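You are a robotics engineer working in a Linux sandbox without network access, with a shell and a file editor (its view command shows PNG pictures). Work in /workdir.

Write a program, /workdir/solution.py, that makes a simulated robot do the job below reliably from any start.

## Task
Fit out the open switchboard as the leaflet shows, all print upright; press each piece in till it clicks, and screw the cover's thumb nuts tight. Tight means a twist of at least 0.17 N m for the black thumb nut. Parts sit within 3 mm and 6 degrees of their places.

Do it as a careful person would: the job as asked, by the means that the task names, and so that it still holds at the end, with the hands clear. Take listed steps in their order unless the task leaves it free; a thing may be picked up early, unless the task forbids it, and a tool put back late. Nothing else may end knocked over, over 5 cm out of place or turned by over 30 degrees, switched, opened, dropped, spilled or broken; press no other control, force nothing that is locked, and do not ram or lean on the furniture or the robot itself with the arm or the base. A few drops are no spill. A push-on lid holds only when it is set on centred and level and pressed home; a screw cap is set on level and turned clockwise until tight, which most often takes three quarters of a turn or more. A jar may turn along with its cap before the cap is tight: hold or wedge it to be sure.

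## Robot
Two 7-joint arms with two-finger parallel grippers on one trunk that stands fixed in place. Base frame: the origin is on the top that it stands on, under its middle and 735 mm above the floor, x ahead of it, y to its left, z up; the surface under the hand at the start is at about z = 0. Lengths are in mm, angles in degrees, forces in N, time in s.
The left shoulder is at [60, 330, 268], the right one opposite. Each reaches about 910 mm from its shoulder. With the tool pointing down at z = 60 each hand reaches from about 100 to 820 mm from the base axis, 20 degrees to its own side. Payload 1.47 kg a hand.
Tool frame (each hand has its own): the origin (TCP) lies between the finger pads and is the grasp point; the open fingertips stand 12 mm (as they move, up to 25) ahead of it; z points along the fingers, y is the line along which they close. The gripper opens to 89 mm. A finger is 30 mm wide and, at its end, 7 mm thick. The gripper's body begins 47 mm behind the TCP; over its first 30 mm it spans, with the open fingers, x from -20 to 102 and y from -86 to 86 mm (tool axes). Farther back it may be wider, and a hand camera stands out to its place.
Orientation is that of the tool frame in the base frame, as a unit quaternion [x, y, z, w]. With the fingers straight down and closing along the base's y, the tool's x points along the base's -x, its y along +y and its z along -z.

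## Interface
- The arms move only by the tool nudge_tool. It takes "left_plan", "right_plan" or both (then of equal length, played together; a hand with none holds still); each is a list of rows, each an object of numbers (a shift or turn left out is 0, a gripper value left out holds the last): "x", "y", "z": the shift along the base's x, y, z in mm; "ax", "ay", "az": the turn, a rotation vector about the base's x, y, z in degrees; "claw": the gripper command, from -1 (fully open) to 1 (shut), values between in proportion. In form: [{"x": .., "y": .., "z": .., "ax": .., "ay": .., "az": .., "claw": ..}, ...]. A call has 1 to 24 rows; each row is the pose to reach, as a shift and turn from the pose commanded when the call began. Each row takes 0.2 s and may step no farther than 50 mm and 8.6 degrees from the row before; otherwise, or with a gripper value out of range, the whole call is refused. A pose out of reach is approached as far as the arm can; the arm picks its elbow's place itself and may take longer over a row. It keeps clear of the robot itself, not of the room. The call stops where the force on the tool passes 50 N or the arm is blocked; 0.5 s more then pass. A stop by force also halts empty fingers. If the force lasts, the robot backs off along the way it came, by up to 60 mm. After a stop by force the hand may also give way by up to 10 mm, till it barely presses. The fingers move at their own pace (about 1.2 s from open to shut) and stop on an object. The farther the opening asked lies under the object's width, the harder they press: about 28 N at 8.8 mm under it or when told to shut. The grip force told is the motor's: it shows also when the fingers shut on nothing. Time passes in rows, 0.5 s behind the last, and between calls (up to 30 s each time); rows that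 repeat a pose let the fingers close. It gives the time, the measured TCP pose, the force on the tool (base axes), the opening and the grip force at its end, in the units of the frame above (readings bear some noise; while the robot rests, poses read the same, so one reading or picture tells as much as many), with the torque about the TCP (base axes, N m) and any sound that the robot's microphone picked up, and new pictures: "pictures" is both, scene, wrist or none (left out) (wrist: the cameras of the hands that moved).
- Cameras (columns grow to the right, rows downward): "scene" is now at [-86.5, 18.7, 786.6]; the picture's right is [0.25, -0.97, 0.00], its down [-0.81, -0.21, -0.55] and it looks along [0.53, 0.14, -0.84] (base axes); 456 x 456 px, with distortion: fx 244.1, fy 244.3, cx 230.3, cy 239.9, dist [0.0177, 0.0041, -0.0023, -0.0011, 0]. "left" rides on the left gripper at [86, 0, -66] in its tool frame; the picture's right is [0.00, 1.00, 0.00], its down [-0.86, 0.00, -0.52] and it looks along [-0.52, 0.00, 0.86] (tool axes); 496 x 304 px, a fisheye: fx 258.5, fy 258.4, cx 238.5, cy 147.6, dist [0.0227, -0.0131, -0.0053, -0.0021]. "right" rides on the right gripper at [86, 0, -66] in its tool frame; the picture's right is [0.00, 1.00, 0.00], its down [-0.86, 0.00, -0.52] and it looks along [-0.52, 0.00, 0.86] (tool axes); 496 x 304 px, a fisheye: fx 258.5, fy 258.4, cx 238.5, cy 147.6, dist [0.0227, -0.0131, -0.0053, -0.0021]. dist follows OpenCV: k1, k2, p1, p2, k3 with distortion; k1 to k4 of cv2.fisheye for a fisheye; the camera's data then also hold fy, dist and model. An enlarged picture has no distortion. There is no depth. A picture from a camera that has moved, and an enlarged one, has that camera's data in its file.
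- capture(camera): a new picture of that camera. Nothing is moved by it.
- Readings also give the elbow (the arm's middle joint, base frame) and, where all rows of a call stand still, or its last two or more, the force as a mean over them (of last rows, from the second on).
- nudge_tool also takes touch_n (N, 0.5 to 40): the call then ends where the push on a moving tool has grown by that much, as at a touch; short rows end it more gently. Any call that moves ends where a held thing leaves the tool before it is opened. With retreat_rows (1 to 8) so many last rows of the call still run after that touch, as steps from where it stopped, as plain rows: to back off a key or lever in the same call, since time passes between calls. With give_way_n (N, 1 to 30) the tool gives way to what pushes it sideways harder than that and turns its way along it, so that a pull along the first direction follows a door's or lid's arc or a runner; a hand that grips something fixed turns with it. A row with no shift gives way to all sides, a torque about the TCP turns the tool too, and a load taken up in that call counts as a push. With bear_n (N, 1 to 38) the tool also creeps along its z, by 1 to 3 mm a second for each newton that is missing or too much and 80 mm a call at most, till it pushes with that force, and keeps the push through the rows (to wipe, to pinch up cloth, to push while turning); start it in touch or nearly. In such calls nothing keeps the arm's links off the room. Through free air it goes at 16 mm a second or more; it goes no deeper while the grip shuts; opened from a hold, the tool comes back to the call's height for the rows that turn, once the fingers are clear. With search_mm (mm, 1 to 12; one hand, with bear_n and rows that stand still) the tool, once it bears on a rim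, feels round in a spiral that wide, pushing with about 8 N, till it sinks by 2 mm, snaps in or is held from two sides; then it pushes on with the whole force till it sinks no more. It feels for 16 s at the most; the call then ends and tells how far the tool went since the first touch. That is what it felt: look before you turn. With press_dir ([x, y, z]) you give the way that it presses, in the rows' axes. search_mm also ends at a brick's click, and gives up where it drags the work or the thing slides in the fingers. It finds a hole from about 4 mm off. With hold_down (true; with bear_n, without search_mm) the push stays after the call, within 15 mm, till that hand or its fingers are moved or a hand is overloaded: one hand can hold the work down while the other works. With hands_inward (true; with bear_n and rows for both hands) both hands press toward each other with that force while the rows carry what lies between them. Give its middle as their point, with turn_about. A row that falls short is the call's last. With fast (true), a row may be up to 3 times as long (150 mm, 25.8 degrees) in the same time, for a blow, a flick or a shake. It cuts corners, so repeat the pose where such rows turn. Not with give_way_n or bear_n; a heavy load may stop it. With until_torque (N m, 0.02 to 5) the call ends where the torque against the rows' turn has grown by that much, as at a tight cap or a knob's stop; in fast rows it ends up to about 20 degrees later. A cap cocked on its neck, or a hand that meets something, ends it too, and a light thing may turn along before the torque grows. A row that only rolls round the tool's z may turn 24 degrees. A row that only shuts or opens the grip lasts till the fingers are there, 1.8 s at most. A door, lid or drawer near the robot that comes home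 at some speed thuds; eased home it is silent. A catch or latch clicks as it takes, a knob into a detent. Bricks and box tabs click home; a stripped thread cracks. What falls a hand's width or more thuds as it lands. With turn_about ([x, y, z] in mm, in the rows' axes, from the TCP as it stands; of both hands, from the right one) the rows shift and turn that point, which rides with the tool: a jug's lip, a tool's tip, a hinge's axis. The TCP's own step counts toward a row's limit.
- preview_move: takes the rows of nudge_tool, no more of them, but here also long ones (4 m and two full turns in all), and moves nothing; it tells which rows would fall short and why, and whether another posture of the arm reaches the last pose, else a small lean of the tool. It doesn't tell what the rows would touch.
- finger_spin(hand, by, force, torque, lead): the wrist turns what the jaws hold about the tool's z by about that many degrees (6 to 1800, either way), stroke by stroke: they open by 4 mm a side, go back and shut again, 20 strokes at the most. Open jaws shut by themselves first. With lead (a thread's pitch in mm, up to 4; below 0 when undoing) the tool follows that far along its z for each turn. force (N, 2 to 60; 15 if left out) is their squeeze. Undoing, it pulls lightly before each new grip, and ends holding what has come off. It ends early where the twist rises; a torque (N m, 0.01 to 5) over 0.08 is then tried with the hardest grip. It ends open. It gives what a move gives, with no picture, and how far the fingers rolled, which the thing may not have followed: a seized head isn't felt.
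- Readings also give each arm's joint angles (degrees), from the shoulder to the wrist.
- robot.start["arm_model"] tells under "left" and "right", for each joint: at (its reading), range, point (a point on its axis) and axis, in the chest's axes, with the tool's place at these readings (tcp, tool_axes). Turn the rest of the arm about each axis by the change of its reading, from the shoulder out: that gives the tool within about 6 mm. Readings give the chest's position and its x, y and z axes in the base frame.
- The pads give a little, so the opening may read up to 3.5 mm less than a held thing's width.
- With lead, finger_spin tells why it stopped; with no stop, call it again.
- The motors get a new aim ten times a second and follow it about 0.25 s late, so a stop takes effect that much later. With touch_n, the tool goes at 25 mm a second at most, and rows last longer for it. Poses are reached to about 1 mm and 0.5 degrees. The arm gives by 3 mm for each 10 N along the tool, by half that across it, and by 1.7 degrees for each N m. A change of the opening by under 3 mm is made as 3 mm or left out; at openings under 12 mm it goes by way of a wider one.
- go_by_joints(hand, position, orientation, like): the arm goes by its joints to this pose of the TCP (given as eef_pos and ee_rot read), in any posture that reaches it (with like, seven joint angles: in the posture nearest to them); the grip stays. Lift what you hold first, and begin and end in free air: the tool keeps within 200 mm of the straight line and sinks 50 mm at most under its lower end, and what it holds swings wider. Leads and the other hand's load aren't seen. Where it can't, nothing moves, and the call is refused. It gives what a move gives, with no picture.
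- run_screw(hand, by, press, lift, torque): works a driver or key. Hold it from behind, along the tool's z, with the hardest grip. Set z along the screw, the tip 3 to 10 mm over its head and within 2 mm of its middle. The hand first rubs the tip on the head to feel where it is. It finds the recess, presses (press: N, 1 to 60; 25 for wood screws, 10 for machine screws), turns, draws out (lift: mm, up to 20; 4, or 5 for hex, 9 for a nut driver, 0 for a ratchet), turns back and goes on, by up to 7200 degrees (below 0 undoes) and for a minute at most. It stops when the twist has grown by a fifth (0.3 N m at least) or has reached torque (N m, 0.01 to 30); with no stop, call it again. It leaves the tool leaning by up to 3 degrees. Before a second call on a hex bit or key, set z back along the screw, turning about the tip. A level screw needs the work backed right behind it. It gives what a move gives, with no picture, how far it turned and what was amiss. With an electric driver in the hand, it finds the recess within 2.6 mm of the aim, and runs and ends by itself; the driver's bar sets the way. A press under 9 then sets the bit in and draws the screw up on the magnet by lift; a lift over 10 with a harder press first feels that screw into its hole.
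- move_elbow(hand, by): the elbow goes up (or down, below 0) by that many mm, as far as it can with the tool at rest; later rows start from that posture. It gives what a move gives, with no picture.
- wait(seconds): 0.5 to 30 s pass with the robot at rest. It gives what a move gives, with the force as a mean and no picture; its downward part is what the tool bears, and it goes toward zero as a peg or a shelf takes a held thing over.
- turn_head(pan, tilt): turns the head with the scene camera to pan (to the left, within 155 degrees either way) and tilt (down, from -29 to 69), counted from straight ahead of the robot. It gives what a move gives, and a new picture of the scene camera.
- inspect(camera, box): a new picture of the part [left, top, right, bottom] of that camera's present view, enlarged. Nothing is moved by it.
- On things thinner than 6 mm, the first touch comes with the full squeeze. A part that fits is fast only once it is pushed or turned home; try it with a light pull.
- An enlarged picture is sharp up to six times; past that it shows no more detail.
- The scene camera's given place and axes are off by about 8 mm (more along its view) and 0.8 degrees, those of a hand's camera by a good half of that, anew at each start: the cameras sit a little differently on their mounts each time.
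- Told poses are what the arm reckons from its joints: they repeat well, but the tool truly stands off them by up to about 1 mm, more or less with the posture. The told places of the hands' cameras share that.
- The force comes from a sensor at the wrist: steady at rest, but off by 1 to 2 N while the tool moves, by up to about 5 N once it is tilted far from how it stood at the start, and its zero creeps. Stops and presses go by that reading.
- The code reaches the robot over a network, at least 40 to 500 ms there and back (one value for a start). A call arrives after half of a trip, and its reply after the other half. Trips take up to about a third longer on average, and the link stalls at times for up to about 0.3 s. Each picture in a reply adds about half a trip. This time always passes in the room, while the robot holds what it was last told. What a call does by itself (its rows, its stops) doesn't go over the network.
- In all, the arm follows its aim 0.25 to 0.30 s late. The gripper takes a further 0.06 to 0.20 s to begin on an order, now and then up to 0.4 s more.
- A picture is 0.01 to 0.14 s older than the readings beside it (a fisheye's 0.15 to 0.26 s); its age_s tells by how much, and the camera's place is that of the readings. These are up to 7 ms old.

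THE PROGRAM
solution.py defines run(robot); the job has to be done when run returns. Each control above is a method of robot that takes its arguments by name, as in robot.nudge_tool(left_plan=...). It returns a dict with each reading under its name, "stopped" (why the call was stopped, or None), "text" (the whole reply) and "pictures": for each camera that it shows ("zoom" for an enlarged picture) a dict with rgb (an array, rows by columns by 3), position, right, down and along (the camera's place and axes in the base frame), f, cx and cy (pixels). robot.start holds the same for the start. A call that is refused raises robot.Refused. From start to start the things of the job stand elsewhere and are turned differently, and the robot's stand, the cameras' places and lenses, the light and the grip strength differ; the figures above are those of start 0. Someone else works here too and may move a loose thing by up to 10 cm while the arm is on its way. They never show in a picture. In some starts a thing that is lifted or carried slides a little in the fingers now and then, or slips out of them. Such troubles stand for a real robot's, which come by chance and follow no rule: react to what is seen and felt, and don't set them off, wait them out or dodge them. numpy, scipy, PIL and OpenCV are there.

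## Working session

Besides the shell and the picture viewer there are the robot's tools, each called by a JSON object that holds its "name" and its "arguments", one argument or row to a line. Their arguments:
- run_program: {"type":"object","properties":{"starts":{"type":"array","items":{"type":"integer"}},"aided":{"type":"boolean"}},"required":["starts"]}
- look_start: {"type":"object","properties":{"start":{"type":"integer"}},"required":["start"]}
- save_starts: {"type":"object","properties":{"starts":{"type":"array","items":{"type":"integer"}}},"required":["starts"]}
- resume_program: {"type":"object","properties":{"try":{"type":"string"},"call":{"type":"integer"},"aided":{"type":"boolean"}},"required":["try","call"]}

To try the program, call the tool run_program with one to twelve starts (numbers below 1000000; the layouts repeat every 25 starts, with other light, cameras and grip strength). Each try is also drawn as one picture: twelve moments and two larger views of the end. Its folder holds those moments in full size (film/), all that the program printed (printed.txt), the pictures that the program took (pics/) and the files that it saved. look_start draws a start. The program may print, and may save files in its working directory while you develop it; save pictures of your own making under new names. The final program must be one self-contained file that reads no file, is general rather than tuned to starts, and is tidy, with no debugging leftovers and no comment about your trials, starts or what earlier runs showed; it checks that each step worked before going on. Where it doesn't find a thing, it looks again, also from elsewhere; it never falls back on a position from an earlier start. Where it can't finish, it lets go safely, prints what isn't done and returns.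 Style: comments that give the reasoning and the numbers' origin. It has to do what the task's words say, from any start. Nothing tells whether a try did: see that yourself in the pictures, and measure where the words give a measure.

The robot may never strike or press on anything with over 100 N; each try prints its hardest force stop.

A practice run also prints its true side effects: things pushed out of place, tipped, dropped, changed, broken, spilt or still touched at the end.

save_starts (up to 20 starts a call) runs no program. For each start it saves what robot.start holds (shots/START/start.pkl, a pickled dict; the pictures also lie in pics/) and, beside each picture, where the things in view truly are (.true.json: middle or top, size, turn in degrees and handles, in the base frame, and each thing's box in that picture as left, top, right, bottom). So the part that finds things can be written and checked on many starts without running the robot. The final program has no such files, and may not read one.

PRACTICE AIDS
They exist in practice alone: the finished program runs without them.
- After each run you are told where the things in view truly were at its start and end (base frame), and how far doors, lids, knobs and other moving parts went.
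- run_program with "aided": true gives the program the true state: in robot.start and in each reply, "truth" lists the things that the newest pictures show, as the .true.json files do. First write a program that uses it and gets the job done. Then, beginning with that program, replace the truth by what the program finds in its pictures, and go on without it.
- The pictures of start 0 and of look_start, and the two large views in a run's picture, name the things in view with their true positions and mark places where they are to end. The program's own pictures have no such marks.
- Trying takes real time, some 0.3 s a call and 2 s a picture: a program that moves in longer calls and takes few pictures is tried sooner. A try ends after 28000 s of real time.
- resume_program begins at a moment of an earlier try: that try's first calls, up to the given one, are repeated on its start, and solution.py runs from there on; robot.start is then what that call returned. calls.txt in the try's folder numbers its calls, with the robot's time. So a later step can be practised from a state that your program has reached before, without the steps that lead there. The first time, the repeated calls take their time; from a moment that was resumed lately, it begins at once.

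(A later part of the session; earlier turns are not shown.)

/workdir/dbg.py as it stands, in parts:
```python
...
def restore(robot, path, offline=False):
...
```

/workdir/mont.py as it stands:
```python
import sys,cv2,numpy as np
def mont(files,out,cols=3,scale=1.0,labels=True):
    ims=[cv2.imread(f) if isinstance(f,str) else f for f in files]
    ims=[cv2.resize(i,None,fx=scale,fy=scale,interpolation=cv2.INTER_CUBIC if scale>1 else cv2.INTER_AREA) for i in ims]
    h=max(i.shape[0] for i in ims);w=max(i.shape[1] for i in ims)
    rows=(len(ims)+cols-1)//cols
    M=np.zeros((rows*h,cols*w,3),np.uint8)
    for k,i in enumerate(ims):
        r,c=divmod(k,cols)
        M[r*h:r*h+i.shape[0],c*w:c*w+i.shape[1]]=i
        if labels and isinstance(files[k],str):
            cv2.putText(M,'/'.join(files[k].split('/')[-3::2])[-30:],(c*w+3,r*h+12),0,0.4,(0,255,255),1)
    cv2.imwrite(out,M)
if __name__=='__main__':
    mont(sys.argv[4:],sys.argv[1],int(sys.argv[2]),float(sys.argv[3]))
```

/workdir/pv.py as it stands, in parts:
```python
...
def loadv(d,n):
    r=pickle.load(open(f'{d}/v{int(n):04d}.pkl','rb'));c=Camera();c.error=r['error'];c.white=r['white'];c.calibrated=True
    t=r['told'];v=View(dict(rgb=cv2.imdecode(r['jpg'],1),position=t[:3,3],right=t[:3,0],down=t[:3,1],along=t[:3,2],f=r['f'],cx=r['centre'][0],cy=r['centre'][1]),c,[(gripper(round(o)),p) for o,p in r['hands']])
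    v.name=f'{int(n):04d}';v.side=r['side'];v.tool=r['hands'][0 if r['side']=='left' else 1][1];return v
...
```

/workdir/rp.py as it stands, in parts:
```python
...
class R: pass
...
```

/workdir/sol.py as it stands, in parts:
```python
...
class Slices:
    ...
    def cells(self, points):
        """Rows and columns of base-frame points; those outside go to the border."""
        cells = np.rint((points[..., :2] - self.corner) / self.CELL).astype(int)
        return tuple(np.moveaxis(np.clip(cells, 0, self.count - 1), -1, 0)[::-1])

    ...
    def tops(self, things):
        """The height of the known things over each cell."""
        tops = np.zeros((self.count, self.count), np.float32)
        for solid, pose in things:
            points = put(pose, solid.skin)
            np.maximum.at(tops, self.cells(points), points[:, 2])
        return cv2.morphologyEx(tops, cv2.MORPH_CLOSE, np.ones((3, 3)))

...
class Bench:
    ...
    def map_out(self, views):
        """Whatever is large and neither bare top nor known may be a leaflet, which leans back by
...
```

```bash
cd /workdir; cat src/9_job.py
```

```text
# ---------------------------------------------------------------------------------------------
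# The work.
# ---------------------------------------------------------------------------------------------
# How loose a piece's pose is in the tool frame: the pads centre it and square it to their faces.
STEADY, SLID = (2, .5, 2, 1, 1.5, 1), (4, .5, 4, 1, 5, 1)
BOX_LOOSE = 1.5, 1.5, .4, .05, .05, .2  # how the box seems to shift with the arm's posture
TIGHT = .26  # N m: half as much again as the task asks for
MOVES = 40  # for one piece; a plain one takes three
# How high above its seat a piece is lined up, just clear of what guides it in; and how far to
# the free side it comes down till then, past its neighbour.
ENTRY = {"bar": (10, 0), "plate": (39, 0), "switch": (10, 3), "base": (10, 3), "breaker": (10, 3),
         "cartridge": (38, 0), "cover": (23, 0), "nut": (14, 0), "blank": (14, 1)}


class Job:
    def __init__(self, robot):
        self.rig = Rig(robot)
        self.bench = Bench(self.rig)
        self.planner = Planner(self.bench)
        self.surveys = 0  # for the piece in turn
        self.tries = 0  # since the fingers last closed on a piece
        self.stumbled = False  # whether the last try to set a piece down ended too high

    def work(self):
        """Fits the pieces in the leaflet's order, and stops at one that can't be fitted."""
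        for step in STEPS:
            self.planner.failed.clear()
            self.surveys = 0
            for _ in range(MOVES):
                if step in self.bench.fitted or self.surveys > 3:
                    break
                try:
                    self.advance(step)
                except Trouble as trouble:
                    print(f"At the {step[0]}: {trouble}.")
            if step not in self.bench.fitted:
                return

    def advance(self, step):
        """One move towards fitting a piece; which one depends only on how things stand now."""
        bench, planner, (left, right) = self.bench, self.planner, self.rig.arms
        for arm in self.rig.arms:
            self.withdraw(arm)
        bench.sort_out()
        pieces = [piece for piece in bench.loose if piece.kind == step[0]]
        leaning = (piece for piece in bench.loose if abs(piece.pose[2, :3]).max() < .98)
        self.tries += 1
        if self.tries <= 3 and left.piece and left.hold.turn is not None:
            self.insert(step)
        elif self.tries <= 3 and right.piece and right.piece.kind == step[0] \
                and (meeting := planner.handover(right.piece, right.hold, 1)):
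            self.hand_over(*meeting)
        elif left.piece or right.piece:
            self.put_down(left if left.piece else right)
        elif self.rig.doubts:
            bench.look_around(self.rig.doubts.pop())
        elif not pieces and (grasp := best_of(map(planner.to_carry, leaning))):  # it may lie underneath
            place = grasp.piece.centre
            self.pick(grasp)
            self.rig.doubts.append(place)
        elif not pieces:
            self.surveys += 1
            bench.survey(self.surveys - 1)
        else:
            strays = list(bench.in_the_way(step[0]))
            move = best_of(planner.to_carry(piece) for piece in strays if piece not in pieces) \
                or planner.next_move([piece for piece in strays if piece in pieces] or pieces)
            if move.piece in pieces and move.piece.lead < SURE and not move.piece.examined:
                bench.make_sure(move.piece)
            elif isinstance(move, Drag):
                self.drag(*move)
            else:
                self.pick(move)

    def withdraw(self, arm):
        """Out from among things: a full hand goes straight up, an empty one back along its fingers."""
        if not arm.reaching:
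            return
        arm.reaching = False
        if not arm.piece and arm.reading("grasp_force") > 5:
            arm.stand(opening=arm.reading("opening") + 9)
        top = raised(*arm.load) @ arm.pose if arm.piece else hover(arm.pose)
        arm.glide(top, pace=25 if arm.piece else 40)
        hand = arm.balls(arm.angles)[-len(HAND_BALLS):]
        if (top - arm.pose)[2, 3] > 5 or apart(hand, np.vstack([arm.column, arm.other.column])) < 20:
            # The robot holds a hand back from its shoulders, so the way goes on towards open ground.
            arm.glide(frame(unit((MIDDLE - top[:3, 3]) * [1, 1, 0]) * 25) @ top, touch_n=TOUCH)
        if arm.piece and lowest(*arm.load) < CARRYING - 15:
            arm.reaching = True
            raise Trouble(f"the {arm.piece.kind} can't be lifted")

    def sight(self, arm, view, widely=True):
        """Measures how the piece sits in the fingers.  It may have slid down or swung round the
        line between the pads, so fits are begun from such poses too.  One view tells depth
        poorly, so they count only where they are clearly better."""
        (solid, expected), tool = arm.load, arm.pose
        pads = put(tool, Z * (fingertip(arm.hold.width) - 8))
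        fits = [fit([view], solid, expected, loose=STEADY, axes=tool, reaches=(3, 2, 1.5))]
        for swing, slide in itertools.product((0, -12, 12, -24, 24), (0, 8)) if widely else ():
            start = frame(-Z * slide) @ turned(expected, pads, tool[:3, 1] * swing)
            fits.append(fit([view], solid, start, loose=SLID, axes=tool))
        merits = [edges + colour_share([view], solid, pose, []) / 2 - .1 * (k > 0) for k, (pose, edges) in enumerate(fits)]
        pose, edges = fits[np.argmax(merits)]
        if edges < .4:
            return
        arm.hold = arm.hold._replace(pose=inv(pose) @ tool)
        # From so near, a lever or window that was hidden on the bench shows plainly.
        seen, _ = identify([view], arm.piece.kind, pose, [])
        if seen.lead > .75 * SURE and (seen.kind != arm.piece.kind or norm(turn_between(seen.pose, pose)) > 90):
            arm.piece = Piece(seen.kind, arm.piece.pose @ inv(pose) @ seen.pose, seen.lead)
            arm.hold = arm.hold._replace(pose=inv(seen.pose) @ tool, turn=None)
            raise Trouble(f"the {seen.kind} in the fingers was taken for something else")

    def reach_in(self, arm, *goals):
        """A free hand ends within 2 mm of its aim; one that doesn't has landed on something."""
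        self.rig.doubts.append(goals[-1][:3, 3])
        arm.move(*goals, within=2.7)

    def grip(self, arm, piece, hold):
        arrived = arm.pose
        arm.stand(opening=0)
        if not max(hold.width - 4, 1) < arm.reading("opening") < hold.width + 2:
            raise Trouble(f"the fingers stopped at {arm.reading('opening')} mm on the {piece.kind}")
        self.rig.doubts.pop()
        if hold.turn is not None:  # from here on the piece is counted the way round it is fitted
            piece.pose = piece.pose @ hold.turn
            hold = hold._replace(pose=inv(hold.turn) @ hold.pose, turn=np.eye(4))
        # The hand stops up to a millimetre off its aim, and the pads centre the piece only in y.
        miss = put(inv(approach(piece, hold)), arrived[:3, 3]) * [1, 0, 1]
        hold = hold._replace(pose=hold.pose @ frame(miss), roll=0)
        arm.piece, arm.hold, arm.taken, self.tries = piece, hold, hold.pose, 0

    def let_go(self, arm):
        arm.piece, arm.reaching = None, True
        arm.stand(opening=arm.hold.width + 9)
        self.withdraw(arm)

    def pick(self, grasp):
        """Takes the piece, unless a look from above shows that things have changed."""
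        _, arm, piece, hold, opening = grasp
        planned = approach(piece, hold)
        self.planner.failed.append(planned)
        arm.travel(hover(planned))
        arm.stand(opening=opening)
        self.bench.check([arm.look(piece.centre)], piece)
        tool = approach(piece, hold)
        if self.rig.doubts or norm(tool[:3, 3] - planned[:3, 3]) > 6 or norm(turn_between(tool, planned)) > 8:
            return
        self.bench.loose.remove(piece)  # if the fingers miss, it is sought afresh
        self.bench.searched.clear()
        self.reach_in(arm, hover(tool), tool)
        self.grip(arm, piece, hold)
        self.planner.failed.pop()

    def drag(self, arm, piece, tool, shift):
        """The pads hold better than the top does, so a light push takes the piece along.  It may
        lag or turn, so it is then sought afresh."""
        arm.travel(hover(tool))
        arm.stand(opening=2)
        self.bench.check([arm.look(piece.centre)], piece)
        if self.rig.doubts:
            return
        arm.reaching = True
        self.bench.loose.remove(piece)
        self.rig.doubts.append(piece.centre + shift / 2)
        arm.glide(frame(-Z * 3) @ tool, touch_n=3)
        if abs(arm.pose - tool)[2, 3] > 5:
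            raise Trouble(f"the fingers have missed the top of the {piece.kind}")
        arm.glide(frame(shift) @ arm.pose, pace=3, bear_n=4)

    def hand_over(self, take, pose):
        left, right = self.rig.arms
        piece = right.piece
        self.planner.failed.append(pose @ take.pose)
        right.travel(pose @ right.hold.pose)
        left.travel(backed(pose @ take.pose, 90), meeting=True)
        left.stand(opening=take.width + 12)
        self.sight(right, left.look(put(pose, piece.solid.centre), 70))
        piece.pose = right.load[1]
        # The left hand takes a shorter bite if the right one has come nearer.
        take = take._replace(pose=backed(take.pose, np.clip(3 - hands_apart(right.hold, take), 0, 4)))
        tool = piece.pose @ take.pose
        if hands_apart(right.hold, take) < 1 or norm(turn_between(tool, left.pose)) > 15:
            raise Trouble(f"the {piece.kind} has slid in the fingers")
        self.reach_in(left, backed(tool, 60), tool)
        self.grip(left, piece, take)
        self.planner.failed.pop()
        left.reaching = False
        self.let_go(right)

    def put_down(self, arm):
        """Lowers the piece on a free spot till it touches.  An early touch means that it has slid
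        or that something is in the way; twice running, it is the former."""
        piece = arm.piece
        self.sight(arm, arm.look(arm.pose[:3, 3], 130))
        pose = self.planner.free_place(arm)
        tool = pose @ arm.hold.pose
        self.planner.failed.append(tool)
        arm.travel(raised(piece.solid, pose) @ tool)
        arm.reaching = True
        arm.glide(frame(-Z * 3) @ tool, touch_n=4)
        early = (arm.pose - tool)[2, 3]
        if early > 8:
            self.rig.doubts.append(tool[:3, 3])
            self.stumbled = not self.stumbled
            if self.stumbled:
                raise Trouble(f"the {piece.kind} touches {early:.0f} mm above the top")
        self.stumbled = False
        self.planner.failed.pop()
        piece.pose = frame((arm.pose - tool)[:3, 3] * [1, 1, 0]) @ pose
        self.bench.loose.append(piece)
        self.let_go(arm)

    def aim(self, seat, box, widely):
        """The tool pose that seats the piece, and the box's pose, from a view that shows both: so
        the errors of arm and camera largely cancel."""
        arm, bench = self.rig.left, self.bench
        view = arm.look(put(seat, Z * 40), 130)
        self.sight(arm, view, widely)
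        self.check_hold()
        box, _ = fit([view], board(*bench.fitted), box, [arm.load], BOX_LOOSE, reaches=(2.5, 1.5))
        return box @ inv(bench.box) @ seat @ arm.hold.pose, box

    def check_hold(self):
        """A little sliding is made up for; after more, the piece is set down and taken afresh."""
        arm = self.rig.left
        slid = inv(arm.taken) @ arm.hold.pose
        if norm(put(slid, Z * 20) - Z * 20) > 6 or norm(turn_between(np.eye(4), slid)) > 9:
            arm.hold = arm.hold._replace(turn=None)
            raise Trouble(f"the {arm.piece.kind} sits badly in the fingers")

    def insert(self, step):
        arm, bench, kind = self.rig.left, self.bench, step[0]
        piece, seat = arm.piece, bench.seat(kind)
        if kind == "cover":
            self.sight(arm, arm.look(arm.load[1][:3, 3], 150))
        self.check_hold()
        for pose in self.planner.route(kind, arm.load[1]):
            arm.travel(pose @ arm.hold.pose)
        tool, box = self.aim(seat, bench.box, widely=True)
        height, side = ENTRY[kind.split()[-1]]
        above, entry, aside = raised(piece.solid, seat), frame(Z * height), frame(seat[:3, 0] * side)
        # Short moves end up to 1.5 mm off and long ones 0.5, so the last look is from a little higher.
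        arm.move(above @ aside @ tool, frame(Z * 12) @ entry @ aside @ tool)
        tool, box = self.aim(seat, box, widely=False)
        clicks = self.rig.clicks
        arm.glide(frame(Z * 6) @ entry @ aside @ tool, entry @ tool, frame(-Z * 2) @ tool, touch_n=5)
        proven = self.screw(tool) if kind == "nut" else self.press(tool, clicks)
        self.let_go(arm)
        if not proven and not self.is_home(kind, box):
            self.rig.doubts.append(seat[:3, 3])
            raise Trouble(f"the {kind} isn't seen in its seat")
        bench.fitted.append(step)

    def press(self, tool, clicks):
        """Feels the piece into its seat, presses harder by steps till it clicks, and tells if it
        did.  The hand gives way sideways, or the seat's guides would load it with some 15 N."""
        arm = self.rig.left
        kind = arm.piece.kind
        guided = 17 if kind == "cartridge" else 4  # its pocket grips it for 20 mm, with some 8 N
        for width in (2, 4):
            if self.rig.clicks == clicks and guided < (arm.pose - tool)[2, 3] < ENTRY[kind.split()[-1]][0] + 2:
                arm.stand(12, bear_n=8, search_mm=width)
        if self.rig.clicks == clicks and (arm.pose - tool)[2, 3] > guided:
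            raise Trouble(f"the {kind} has met something on its way in")
        latches = kind not in ("cover", "entry plate")
        for force in (10, 20, 30, 36) if latches else (10,):
            if self.rig.clicks == clicks:
                arm.stand(8, bear_n=force, give_way_n=2)
        arm.stand(8, bear_n=1, give_way_n=1)
        if latches and self.rig.clicks == clicks:
            # The click may have gone unheard.  If not, a pull stronger than any friction brings
            # the piece out, and it may be the wrong way round: it is set down and looked at again.
            here = arm.pose
            if not arm.glide(frame(Z * 10) @ here, touch_n=15, pace=2)["stopped"]:
                arm.hold, arm.piece.lead, arm.piece.examined = arm.hold._replace(turn=None), 0, False
                raise Trouble(f"the {kind} didn't click")
            arm.glide(here, touch_n=5)
        return self.rig.clicks > clicks

    def screw(self, tool):
        """Turns the nut till it is tight, and tells if that took the six turns of its whole way
        down the M6 stud.  A call makes two and a half."""
        arm, rolled = self.rig.left, 0
        if (arm.pose - tool)[2, 3] > 9:  # on the stud's tip it is 10.4 above its seat, and drops on by 4
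            arm.stand(12, bear_n=5, search_mm=3)
        if not 3 < (arm.pose - tool)[2, 3] < 9:
            raise Trouble("the nut has missed its stud")
        arm.stand(5, bear_n=3, give_way_n=2)
        arm.piece = None
        # The fingers follow the nut only a little: with their tips under 65 mm they would meet
        # the main switch's corner as they open.
        upper = frame(Z * (67.5 + fingertip(25) - tool[2, 3])) @ tool
        for _ in range(6):
            reply = self.rig.call("finger_spin", hand="left", by=1080, force=20, torque=TIGHT, lead=.25)
            rolled += reply["fingers rolled"]
            if "twist" in (reply["stopped"] or ""):
                return rolled > 5.5 * 360
            if abs(arm.reading("opening") - 36) > 4:
                arm.stand(opening=36)
            if norm((arm.pose - upper)[:3, 3]) > 1.5:
                arm.glide(frame((upper - arm.pose)[:3, 3]) @ arm.pose, touch_n=TOUCH)
        self.rig.doubts.append(tool[:3, 3])
        raise Trouble("the nut doesn't get tight")

    def is_home(self, kind, box):
        """Whether a picture shows the piece in its seat.  Its guides fix it sideways, so one view
        tells its height."""
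        solid, seat, others = SHAPES[kind], inv(self.bench.box) @ self.bench.seat(kind), board(*self.bench.fitted)
        view = self.rig.left.look(put(box @ seat, solid.centre), 130)
        box, _ = fit([view], others, box, [(solid, box @ seat)], BOX_LOOSE, reaches=(2.5, 1.5))
        pose, edges = fit([view], solid, box @ seat, [(others, box)], (.4, .4, 3, .5, .5, .5))
        return edges > .5 and (pose - box @ seat)[2, 3] < 3

    def finish(self):
        """Sets down whatever is still held, if need be right where it is, and takes the hands clear."""
        for last_resort, arm in itertools.product((False, False, True), self.rig.arms):
            try:
                if arm.piece and last_resort:
                    arm.glide(frame(-Z * lowest(*arm.load)) @ arm.pose, touch_n=4)
                    self.let_go(arm)
                self.withdraw(arm)
                if arm.piece:
                    self.put_down(arm)
            except Trouble as trouble:
                print(f"While clearing up: {trouble}.")


def run(robot):
    job = Job(robot)
    job.work()
    job.finish()
    left = [kind for kind, at in STEPS if (kind, at) not in job.bench.fitted]
    print("Not fitted: " + ", ".join(left) + "." if left else "The switchboard is complete.")
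```

```bash
cd /workdir; cat dbg.py x1.py x5.py sh.sh pv.py rp.py; ./sh.sh runs/031_start60 1005 1060 170 | head -90
```

```text
# ================= development hooks (not part of the final program) =================
import pickle, time, os, sys, traceback
np.set_printoptions(precision=1, suppress=True, linewidth=220)
class Dev:
    n = 0; views = 0; t0 = time.time(); quiet = troubles = 0; box = None
def say(*a):
    with open('log.txt', 'a') as f: _print(f'[{Dev.n}]', *a, file=f)
class Tap:
    def __init__(s, robot): s.r = robot; s.start = robot.start; s.Refused = robot.Refused
    def __getattr__(s, name):
        if name.startswith('_'): raise AttributeError(name)
        def call(**k):
            try: r = getattr(s.r, name)(**k)
            except s.r.Refused as e: say(name, 'REFUSED', e); raise
            Dev.n += 1
            if name == 'inspect': return r
            h = k.get('hand') or ('left' if 'left_plan' in k else 'right')
            opt = {a: b for a, b in k.items() if a not in ('left_plan', 'right_plan', 'hand', 'position', 'orientation', 'like')}
            rows = k.get(h + '_plan')
            if rows and 'claw' in rows[0]: opt['open'] = round((1 - rows[0]['claw']) * 44.5, 1)
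            extra = {a: b for a, b in r.items() if not a.startswith(('left', 'right', 'chest', 'head', 'time_s', 'text', 'pictures', 'stopped', 'truth'))}
            p = np.array(r[h + '_eef_pos'])
            say(f"  t{r['time_s']:.0f}", name[:6], h[0], opt or '', p, '' if Dev.box is None else put(inv(Dev.box), p), 'F', r[h + '_ft_force'], 'o', r[h + '_opening'], 'g', r[h + '_grasp_force'], (r['stopped'] or '').replace('the force on the tool changed by as much as was asked; the commanded pose now lies on the row\'s line, as far along as the tool got', 'TOUCH'), extra or '')
            return r
        return call
    def __reduce__(s): return (type(None), ())
_look = Arm.look
def look(self, *a, **k):
    v = _look(self, *a, **k); v.name = f'{Dev.n:04d}'
    pickle.dump(dict(jpg=cv2.imencode('.png', v.rgb)[1], told=v.told, f=v.f, centre=v.centre, side=self.side, error=self.camera.error, white=self.camera.white,
                     hands=[(float(a.reading('opening')), a.pose) for a in self.rig.arms]), open(f'v{v.name}.pkl', 'wb'))
    return v
Arm.look = look
_glide = Arm.glide
def glide(self, *goals, **k):
    r = _glide(self, *goals, **k)
    if k.get('touch_n'): say('      miss', self.pose[:3, 3] - goals[-1][:3, 3], turn_between(goals[-1], self.pose))
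    return r
Arm.glide = glide
_fit = fit
def fit(views, solid, pose, *a, **k):
    out, share = _fit(views, solid, pose, *a, **k)
    caller = sys._getframe(1).f_code.co_name
    if caller not in ('calibrate', 'settle', 'identify', '<listcomp>', '<genexpr>', 'sight', 'find_fallen'):
        name = next((n for n, s in SHAPES.items() if s is solid), 'box'); d = inv(pose) @ out
        say('   fit', caller, name, f'{share:.2f}', 'shift', put(d, solid.centre) - solid.centre, 'turn', turn_between(np.eye(4), d))
        pickle.dump((name, out), open(f'f{views[-1].name}_{name[:3]}.pkl', 'wb'))
    return out, share
_settle = settle
def settle(views, solid, pose, others):
    out, share = _settle(views, solid, pose, others)
    if sys._getframe(1).f_code.co_name == 'check' and (share < .6 or norm(out - pose) > 3):
        name = next(n for n, s in SHAPES.items() if s is solid)
        say('   check', name, f'{share:.2f} col {colour_share(views, solid, out, others):.2f}', put(out, solid.centre) - put(pose, solid.centre), turn_between(pose, out))
    return out, share
def _wrap(cls, name, before=None, after=None):
    f = getattr(cls, name)
    def g(self, *a, **k):
        if before: before(self, *a, **k)
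        t = time.process_time(); r = f(self, *a, **k)
        if after: after(self, r, time.process_time() - t, *a, **k)
        return r
    setattr(cls, name, g)
def _pieces(b, r, t, *a, **k):
    Dev.box = b.box
    say(f'search {t:.0f}s missing', b.missing(), '; '.join(f'{p.kind} {p.centre.round()} {np.array(upmost(p.pose)).astype(int)} {p.lead:.2f}' for p in b.loose))
_wrap(Bench, 'search', after=_pieces)
_wrap(Bench, 'find_box', after=lambda b, r, t, *a: say('box', b.box[:3, 3], turn_between(np.eye(4), b.box), [(x.camera.error[:3, 3], turn_between(np.eye(4), x.camera.error) * 10) for x in b.rig.arms]))
_wrap(Bench, 'make_sure', after=lambda b, r, t, p: say('sure', p.kind, f'{p.lead:.2f}'))
_wrap(Job, 'pick', before=lambda j, g: say('PICK', g.piece.kind, g.arm.side, g.piece.centre, f'score {g.score:.2f} merit {g.hold.merit:.2f} w', g.hold.width, 'o', g.opening, 'z', (g.piece.pose @ g.hold.pose)[:3, 2] * 10))
_wrap(Job, 'hand_over', before=lambda j, *a: say('HANDOVER'))
_wrap(Job, 'put_down', before=lambda j, a: say('PUTDOWN'))
_wrap(Bench, 'look_around', before=lambda b, p: say('LOOKAROUND', p))
_wrap(Bench, 'survey', before=lambda b, n: say('SURVEY'))
_wrap(Job, 'drag', before=lambda j, a, p, t, s: say('DRAG', p.kind, p.centre, s))
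_ff = find_fallen
def find_fallen(slices, kind, known):
    t = time.process_time(); r = _ff(slices, kind, known); say('FALLEN', kind, [(f'{e:.2f}', p.centre, p.pose[2, :3] * 10) for e, p in r[:3]], f'{time.process_time() - t:.0f}s'); return r
_wrap(Job, 'insert', before=lambda j, *a, **k: say('INSERT', j.rig.left.piece.kind, f'real {time.time() - Dev.t0:.0f} cpu {time.process_time():.0f}'))
_wrap(Job, 'advance', before=lambda j, s: keep(j))
def _sighted(j, r, t, arm, view, *a):
    d = inv(arm.taken) @ arm.hold.pose; S, pose = arm.load
    say('   sight', arm.piece.kind, f'{_fit([view], S, pose, loose=[.01] * 6, reaches=(1.5,))[1]:.2f} col {colour_share([view], S, pose, []):.2f} tool on piece', put(d, Z * 20) - Z * 20, turn_between(np.eye(4), d))
    pickle.dump((arm.piece.kind, pose), open(f'f{view.name}_hand.pkl', 'wb'))
_wrap(Job, 'sight', after=_sighted)
def keep(job):
    b = job.bench; P = lambda p: p and (p.kind, p.pose, p.lead, p.examined)
    if b.top is None: return
    st = job.rig.robot.start
    if not os.path.exists('start.pkl'): pickle.dump({k: v for k, v in st.items() if k in ('arm_model', 'chest position', 'chest axes', 'pictures')}, open('start.pkl', 'wb'))
    state = dict(n=Dev.n, box=b.box, fitted=b.fitted, loose=[P(p) for p in b.loose], doubts=job.rig.doubts, failed=job.planner.failed,
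                 cams=[vars(a.camera) for a in job.rig.arms], held=[(P(a.piece), a.hold and tuple(a.hold), a.taken, a.reaching) for a in job.rig.arms], top=np.packbits(b.top), strange=b.strange.astype(np.float16), rough=np.uint8(b.rough*255),
                 last={k: v for k, v in job.rig.last.items() if k not in ('pictures', 'arm_model')})
    pickle.dump(state, open(f's{Dev.n:04d}.pkl', 'wb'))
def restore(robot, path, offline=False):
    state = pickle.load(open(path, 'rb')); last = state['last'] if offline else robot.start
    robot.start = pickle.load(open(os.path.dirname(path) + '/start.pkl', 'rb')); job = Job(robot); job.rig.last = last; b = job.bench
    def P(t):
        if t: p = Piece(*t[:3]); p.examined = t[3]; return p
    Dev.n = state['n']; Dev.box = b.box = state['box']; b.fitted = state['fitted']; b.loose = [P(t) for t in state['loose']]; job.rig.doubts = state['doubts']
    for a, c, (p, h, t, r) in zip(job.rig.arms, state['cams'], state['held']):
        vars(a.camera).update(c); a.piece = P(p); a.hold = h and Hold(*h); a.taken = t; a.reaching = r
    b.slices = Slices([], BENCH_MIDDLE, BENCH_RADIUS); n = b.slices.count
    b.top = np.unpackbits(state['top'])[:n * n].reshape(n, n) > 0; b.strange = state['strange'].astype(float); b.rough = state.get('rough', b.top * 0) / 255
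    return job
_print = print
def print(*a, **k):
    if a and str(a[0]).startswith('At the'): say('TROUBLE', *a); Dev.troubles += 1
    else: _print(*a, **k)
def run(robot):
    robot = Tap(robot)
    job = Job(robot)
    try: job.work(); job.finish()
    except Exception: say(traceback.format_exc()); print('CRASH')
    print('fitted', len(job.bench.fitted), 'troubles', Dev.troubles, f'real {time.time() - Dev.t0:.0f}')
# dev harness: lets go of loads at random points of their way, tilted, to practise the recovery
_swing = Arm.swing
class Drop: rng = None; done = set(); job = None; P = .3
def swing(self, angles, goal=None):
    n = len(Drop.job.bench.fitted)
    if self.piece and n not in Drop.done and Drop.rng.random() < Drop.P and abs(angles - self.angles).max() > 8:
        Drop.done.add(n)
        f = Drop.rng.uniform(.3, 1); q = self.angles + f * (angles - self.angles)
        pose = self.chain(q)[0]
        if self.piece.kind != 'cover':
            pose = frame(Z * 10) @ turned(pose, pose[:3, 3], Drop.rng.normal(0, 12, 3))
        try: _swing(self, q, pose)
        except Refusal: return _swing(self, angles, goal)
        c = put(self.load[1], self.piece.solid.centre)
        say('DROP', self.piece.kind, c, 'in box frame', put(inv(Drop.job.bench.box), c))
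        self.stand(opening=min(self.hold.width + 14, 89))
    return _swing(self, angles, goal)
Arm.swing = swing
def run(robot):
    Drop.rng = np.random.default_rng(int(abs(robot.start['pictures']['left']['rgb'].astype(int).sum())) % 100000)
    robot = Tap(robot)
    Drop.job = job = Job(robot)
    try: job.work(); job.finish()
    except Exception: say(traceback.format_exc()); print('CRASH')
    print('fitted', len(job.bench.fitted), 'troubles', Dev.troubles, 'drops', len(Drop.done), f'real {time.time() - Dev.t0:.0f}')
#!/bin/bash
# short log: sh.sh RUNDIR from to
f=$1/log.txt; [ -f $f ] || f=$1/printed.txt
sed -e 's/{"left joints allow[^]]*\]}\?//; s/{"right joints allow[^]]*\]}\?//; s/stopped in row [0-9]* ([a-z]* hand)://; s/; the commanded pose is now the measured one//; s/the left tool went since the first touch/went/; s/nudge_ //; s/{.stops so far[^}]*}//; s/{.touch_n.: \([0-9]*\)}/T\1/; s/it sank and bears again, or is held from two sides/SANK/;s/the twist at the wrist rose to the torque asked for/TW/' $f | awk -v a=${2:-0} -v b=${3:-99999} '{ if (match($0,/^\[[0-9]+\]/)) n=substr($0,2,RLENGTH-2)+0; if (n>=a && n<=b) print }' | sed -e 's/  */ /g' | cut -c1-${4:-200}
"""pv.py RUNDIR out cols scale n n n : montage of saved views, with saved fits drawn if 'f' suffix"""
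import sys,pickle,cv2,glob,numpy as np,mont
from sol import *
import tv
def loadv(d,n):
    r=pickle.load(open(f'{d}/v{int(n):04d}.pkl','rb'));c=Camera();c.error=r['error'];c.white=r['white'];c.calibrated=True
    t=r['told'];v=View(dict(rgb=cv2.imdecode(r['jpg'],1),position=t[:3,3],right=t[:3,0],down=t[:3,1],along=t[:3,2],f=r['f'],cx=r['centre'][0],cy=r['centre'][1]),c,[(gripper(round(o)),p) for o,p in r['hands']])
    v.name=f'{int(n):04d}';v.side=r['side'];v.tool=r['hands'][0 if r['side']=='left' else 1][1];return v
if __name__=='__main__':
    d,out,cols,k=sys.argv[1:5];ims=[]
    for n in sys.argv[5:]:
        v=loadv(d,n.rstrip('f'));things=[]
        if n.endswith('f'):
            for f in glob.glob(f'{d}/f{v.name}_*.pkl'):
                name,p=pickle.load(open(f,'rb'));things.append((SHAPES.get(name,BOX),p))
        im=tv.draw(v,things,float(k)) if things else cv2.resize(v.rgb[:,:,::-1],None,fx=float(k),fy=float(k),interpolation=cv2.INTER_CUBIC)
        cv2.putText(im,n,(3,14),0,.5,(0,255,255),1);ims.append(im)
    mont.mont(ims,out,int(cols))
"""offline replay of a look-around or survey: job,views,slices = replay(run, n)  (n = call number of its LOOKAROUND/SURVEY line)"""
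import glob,re,pickle,time,sys,numpy as np
import sol
from sol import *
from pv import loadv
src=open('dbg.py').read(); ns=vars(sol); 
class Dev: n=0; box=None
import os
exec(src[src.index('def restore'):src.index('_print = print')],globals())
class R: pass
np.set_printoptions(precision=1,suppress=True,linewidth=200)
def events(d):
    L=open(d+'/log.txt').read().split('\n'); out=[]
    for i,l in enumerate(L):
        m=re.match(r'\[(\d+)\] (LOOKAROUND|SURVEY)(?: \[(.*)\])?',l)
        if m and int(m[1])>0:
            e=next((k for k in L[i+1:] if re.match(r'\[\d+\] (search|TROUBLE)',k)),None)
            if e and 'search' in e: out.append((int(m[1]),int(e[1:e.index(']')]),None if m[2]=='SURVEY' else np.array(m[3].split(),float)))
    return out
def replay(d,n):
    a,b,place=next(e for e in events(d) if e[0]==n)
    job=restore(R(),next(f for k in range(n,0,-1) if os.path.exists(f:=f'{d}/s{k:04d}.pkl')),True)
    V=[loadv(d,k) for k in range(a+1,b+1) if os.path.exists(f'{d}/v{k:04d}.pkl')]
    S=Slices(V,BENCH_MIDDLE,BENCH_RADIUS) if place is None else Slices(V,place,260)
    return job,V,S
[1005] t2592 l {'open': 53.8} [583.7 445.5 84.2] [108.3 2.6 84.2] F [-0.2, -1.8, -0.2] o 54.0 g 0.0 
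[1006] t2594 l [583. 445.4 153.5] [107.7 3.1 153.5] F [-0.5, -1.8, -0.3] o 54.0 g 0.0 
[1007] t2596 go_by_ r [175.5 -83.8 272.6] [-554.9 -80.4 272.6] F [-0.3, -1.5, 0.0] o 32.0 g 0.0 
[1009] t2600 go_by_ r [243.8 146.1 272.9] [-343.6 33. 272.9] F [-0.6, -1.6, 0.1] o 32.0 g 0.0 
[1011] t2602 go_by_ r [370.3 19.4 230. ] [-344.5 -146. 230. ] F [-0.2, -1.5, -0.1] o 32.0 g 0.0 
[1012] t2604 go_by_ r [ 94.4 64.4 273.4] [-506.9 81.5 273.4] F [-0.4, -1.2, 0.4] o 32.0 g 0.0 
[1013] sure blank 0.11
[1013] PICK blank right [209.9 30.8 8.5] score 1.00 merit 1.00 w 23.0 o 37.0 z [ -0. 0. -10.]
[1014] t2606 go_by_ l [358.1 157.1 589.9] [-255.3 -40.4 589.9] F [-0.1, -1.6, -0.2] o 54.0 g 0.0 
[1015] t2610 go_by_ r [209.2 31.1 133.4] [-449.6 -23.4 133.4] F [-0.3, -1.4, 0.2] o 32.0 g 0.1 
[1016] t2611 r {'open': 37.0} [209.2 31. 133.5] [-449.7 -23.5 133.5] F [-0.3, -1.4, -0.1] o 36.8 g 0.1 
[1018] t2616 r T8 [210.8 32.2 54.1] [-447.7 -23.8 54.1] F [-0.3, -1.8, 1.5] o 37.2 g 0.5 TOUCH 
[1018] miss [ 0.5 0.6 27.1] [-0.4 -0.1 0.1]
[1018] TROUBLE At the blank: the right hand stopped short: the force on the tool changed by as much as was asked; the commanded pose now lies on the row's line, as far al
[1019] t2617 r [210.2 32.1 133.8] [-448.2 -23.4 133.8] F [-0.4, -1.4, 0.4] o 36.8 g 0.0 
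[1019] LOOKAROUND [210.8 32.2 54.1]
[1020] t2619 go_by_ r [ 354.7 -330.1 354.3] [-603.5 -381.1 354.3] F [-0.5, -1.6, 0.2] o 36.8 g 0.0 
[1021] t2624 go_by_ l [254. 54. 307.2] [-401.8 -39.1 307.2] F [0.0, -1.5, -0.2] o 54.0 g 0.1 
[1023] t2627 go_by_ l [203.4 79.4 306.7] [-419.4 14.7 306.7] F [0.1, -1.8, -0.1] o 54.0 g 0.1 
[1025] t2633 go_by_ l [164.4 39.7 306.7] [-475.1 14.4 306.7] F [0.0, -1.7, -0.2] o 54.0 g 0.1 
[1027] t2635 go_by_ l [189.8 -10. 306.5] [-492.5 -38.6 306.5] F [0.1, -1.6, -0.1] o 54.0 g 0.1 
[1029] t2638 go_by_ l [244.6 -1.6 306.3] [-447.9 -71.6 306.3] F [-0.2, -1.6, -0.2] o 54.0 g 0.0 
[1030] search 2s missing [] blank [210. 31. 8.] [1 0 0] 0.10
[1031] t2642 go_by_ l [358.9 158.1 589.6] [-254.1 -40.2 589.6] F [-0.2, -1.6, -0.2] o 54.0 g 0.0 
[1032] t2647 go_by_ r [113.3 -40.9 272.5] [-568.3 -6.1 272.5] F [-0.2, -1.3, 0.1] o 36.8 g 0.1 
[1034] t2649 go_by_ l [455.8 474.2 381. ] [ 38.6 113.6 381. ] F [0.0, -1.7, -0.4] o 54.0 g 0.1 
[1035] t2652 go_by_ r [248.1 144.2 273. ] [-342. 28.6 273. ] F [0.0, -1.4, 0.0] o 36.8 g 0.0 
[1037] t2655 go_by_ r [ 355.2 -329.7 354.7] [-602.9 -381.2 354.7] F [0.0, -1.3, 0.1] o 36.8 g 0.0 
[1038] t2658 go_by_ r [ 97.1 69. 273. ] [-501.7 82.8 273. ] F [0.0, -1.3, 0.2] o 36.8 g 0.1 
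[1040] t2662 go_by_ r [324.2 -7. 273.1] [-395.7 -131.9 273.1] F [-0.2, -1.5, 0.2] o 36.8 g 0.1 
[1041] sure blank 0.09
[1041] PICK blank right [210.8 30.6 8.5] score 1.00 merit 1.00 w 23.0 o 37.0 z [ -0. -0. -10.]
[1042] t2666 go_by_ r [210.4 30.7 134.2] [-449.1 -24.6 134.2] F [-0.4, -1.5, 0.3] o 36.8 g 0.1 
[1043] t2667 r {'open': 37.0} [210.7 30.8 134.5] [-448.8 -24.7 134.5] F [-0.2, -1.6, 0.3] o 36.8 g 0.0 
[1045] t2672 r T8 [210.8 30.7 54.2] [-448.8 -24.8 54.2] F [-0.2, -1.6, 1.7] o 37.2 g 1.1 TOUCH 
[1045] miss [-0.3 0.9 27.2] [-0.5 0.1 0.2]
[1045] TROUBLE At the blank: the right hand stopped short: the force on the tool changed by as much as was asked; the commanded pose now lies on the row's line, as far al
[1046] t2673 r [211.1 29.6 133.7] [-449.4 -25.8 133.7] F [-0.2, -1.4, 0.3] o 36.8 g 0.1 
[1046] LOOKAROUND [210.8 30.7 54.2]
[1047] t2675 go_by_ r [ 354.6 -330. 354.6] [-603.5 -381. 354.6] F [-0.1, -1.4, 0.3] o 36.8 g 0.1 
[1048] t2678 go_by_ l [237.2 69.7 306.5] [-402.5 -16.1 306.5] F [-0.1, -1.5, -0.1] o 54.0 g 0.0 
[1050] t2684 go_by_ l [181.4 68.2 306.7] [-442.9 22.4 306.7] F [0.1, -1.8, -0.2] o 54.0 g 0.1 
[1052] t2687 go_by_ l [166.7 14.6 307.2] [-491.3 -4.9 307.2] F [0.1, -1.7, -0.1] o 54.0 g 0.0 
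[1054] t2689 go_by_ l [212.7 -16.6 307. ] [-481. -59.5 307. ] F [-0.3, -1.6, -0.2] o 54.0 g 0.0 
[1056] t2691 go_by_ l [257. 17.6 306.8] [-425.6 -66.9 306.8] F [0.0, -1.8, 0.2] o 54.0 g 0.1 
[1057] search 1s missing [] blank [211. 31. 9.] [1 0 0] 0.11
[1058] t2695 go_by_ l [359. 158.6 590. ] [-253.6 -39.9 590. ] F [0.0, -1.7, -0.2] o 54.0 g 0.1 
[1059] t2698 go_by_ r [114. -40.6 272.7] [-567.6 -6.4 272.7] F [-0.2, -1.3, 0.4] o 36.8 g 0.0 
```

```bash
cd /workdir; python3 pv.py runs/031_start60 v/a.png 3 0.9 1017 1022 1024 1026 1028 1030; ./sh.sh runs/031_start60 1060 1200 170 | grep -E "PICK|TROUBLE|miss|INSERT|HANDOVER|PUTDOWN"
```

```text
[1068] PICK blank right [210.8 30.6 8.5] score 1.14 merit 0.14 w 23.0 o 37.0 z [ -0. -0. -10.]
[1072] miss [ 2. 4.5 10. ] [-0. 0. 0.2]
[1072] TROUBLE At the blank: the right hand stopped short: the force on the tool changed by as much as was asked; the commanded pose now lies on the row's line, as far al
[1084] search 1s missing [] blank [211. 31. 9.] [1 0 0] 0.10
[1095] PICK blank right [210.7 30.7 8.5] score 1.14 merit 0.14 w 23.0 o 37.0 z [ -0. -0. -10.]
[1099] miss [ 1. 3.9 10.5] [0.3 0.2 0.1]
[1099] TROUBLE At the blank: the right hand stopped short: the force on the tool changed by as much as was asked; the commanded pose now lies on the row's line, as far al
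[1111] search 1s missing [] blank [211. 31. 8.] [1 0 0] 0.10
[1122] PICK blank left [210.8 30.6 8.5] score 1.05 merit 0.05 w 44.8 o 58.8 z [ -0. -0. -10.]
[1127] miss [-0.1 -0.8 25.5] [0.1 0.3 0.3]
[1127] TROUBLE At the blank: the left hand stopped short: the force on the tool changed by as much as was asked; the commanded pose now lies on the row's line, as far alo
[1138] search 0s missing [] blank [211. 31. 8.] [1 0 0] 0.09
[1149] PICK blank left [210.9 30.8 8.5] score 0.98 merit -0.02 w 23.0 o 37.0 z [-3.6 1.1 -9.3]
[1154] miss [0. 0.1 0.2] [-0.4 0.2 0.5]
[1156] PUTDOWN
[1159] miss [-0.1 -0.6 2.9] [-0.1 -0.1 0.1]
[1161] PICK blank right [371.9 83.4 8.5] score 2.00 merit 1.00 w 23.0 o 37.0 z [ -0. 0. -10.]
[1166] miss [-0.2 -0.3 -0.3] [-0. -0.2 0. ]
[1168] HANDOVER
[1173] miss [-0.5 -0.2 0.2] [-0.1 0.1 -0.2]
[1176] INSERT blank real 5477 cpu 589
[1180] miss [0.2 0.5 0.1] [-0.1 0.3 0.1]
[1182] miss [ 0.1 -0.2 8.9] [ 0.2 -0.2 -0.4]
```

View /workdir/v/a.png

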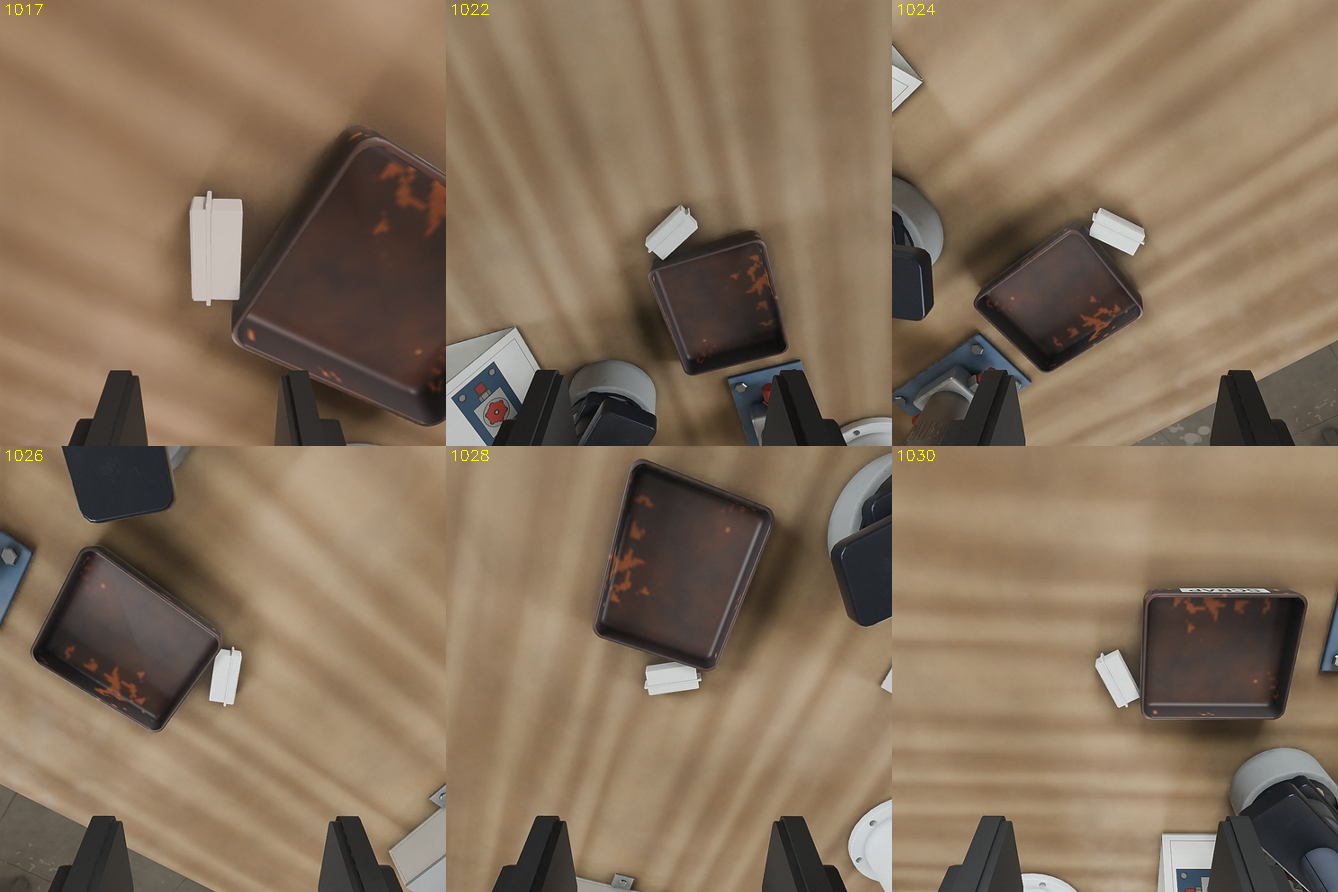

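```bash
cd /workdir; cat > t42.py <<'E'
import sys,glob
from rp import *
import mont
ims=[]
for d in sys.argv[1:]:
    first=sorted(glob.glob(d+'/s[0-9]*.pkl'))[0]; n=int(first[-8:-4])
    job=restore(R(),first,True); b=job.bench
    V=[loadv(d,int(f[-8:-4])) for f in sorted(glob.glob(d+'/v[0-9]*.pkl')) if int(f[-8:-4])<=n][:13]
    for v in V:
        a=job.rig.left if v.side=='left' else job.rig.right
        v.camera=a.camera
    b.map_out(V); s=b.slices
    im=np.zeros((s.count,s.count,3),np.uint8); im[s.bare]=(90,130,170)
    im[s.tops(b.known)>0]=(255,255,255)
    r,c=s.cells(b.strange); im[r,c]=(0,0,255)
    ims.append(cv2.resize(im[::-1],None,fx=1.3,fy=1.3,interpolation=cv2.INTER_NEAREST))
mont.mont(ims,'v/a.png',2)
E
python3 t42.py runs/031_start60 runs/031_start74 runs/029_start22 runs/027_start13
```

```text
(no output)
```

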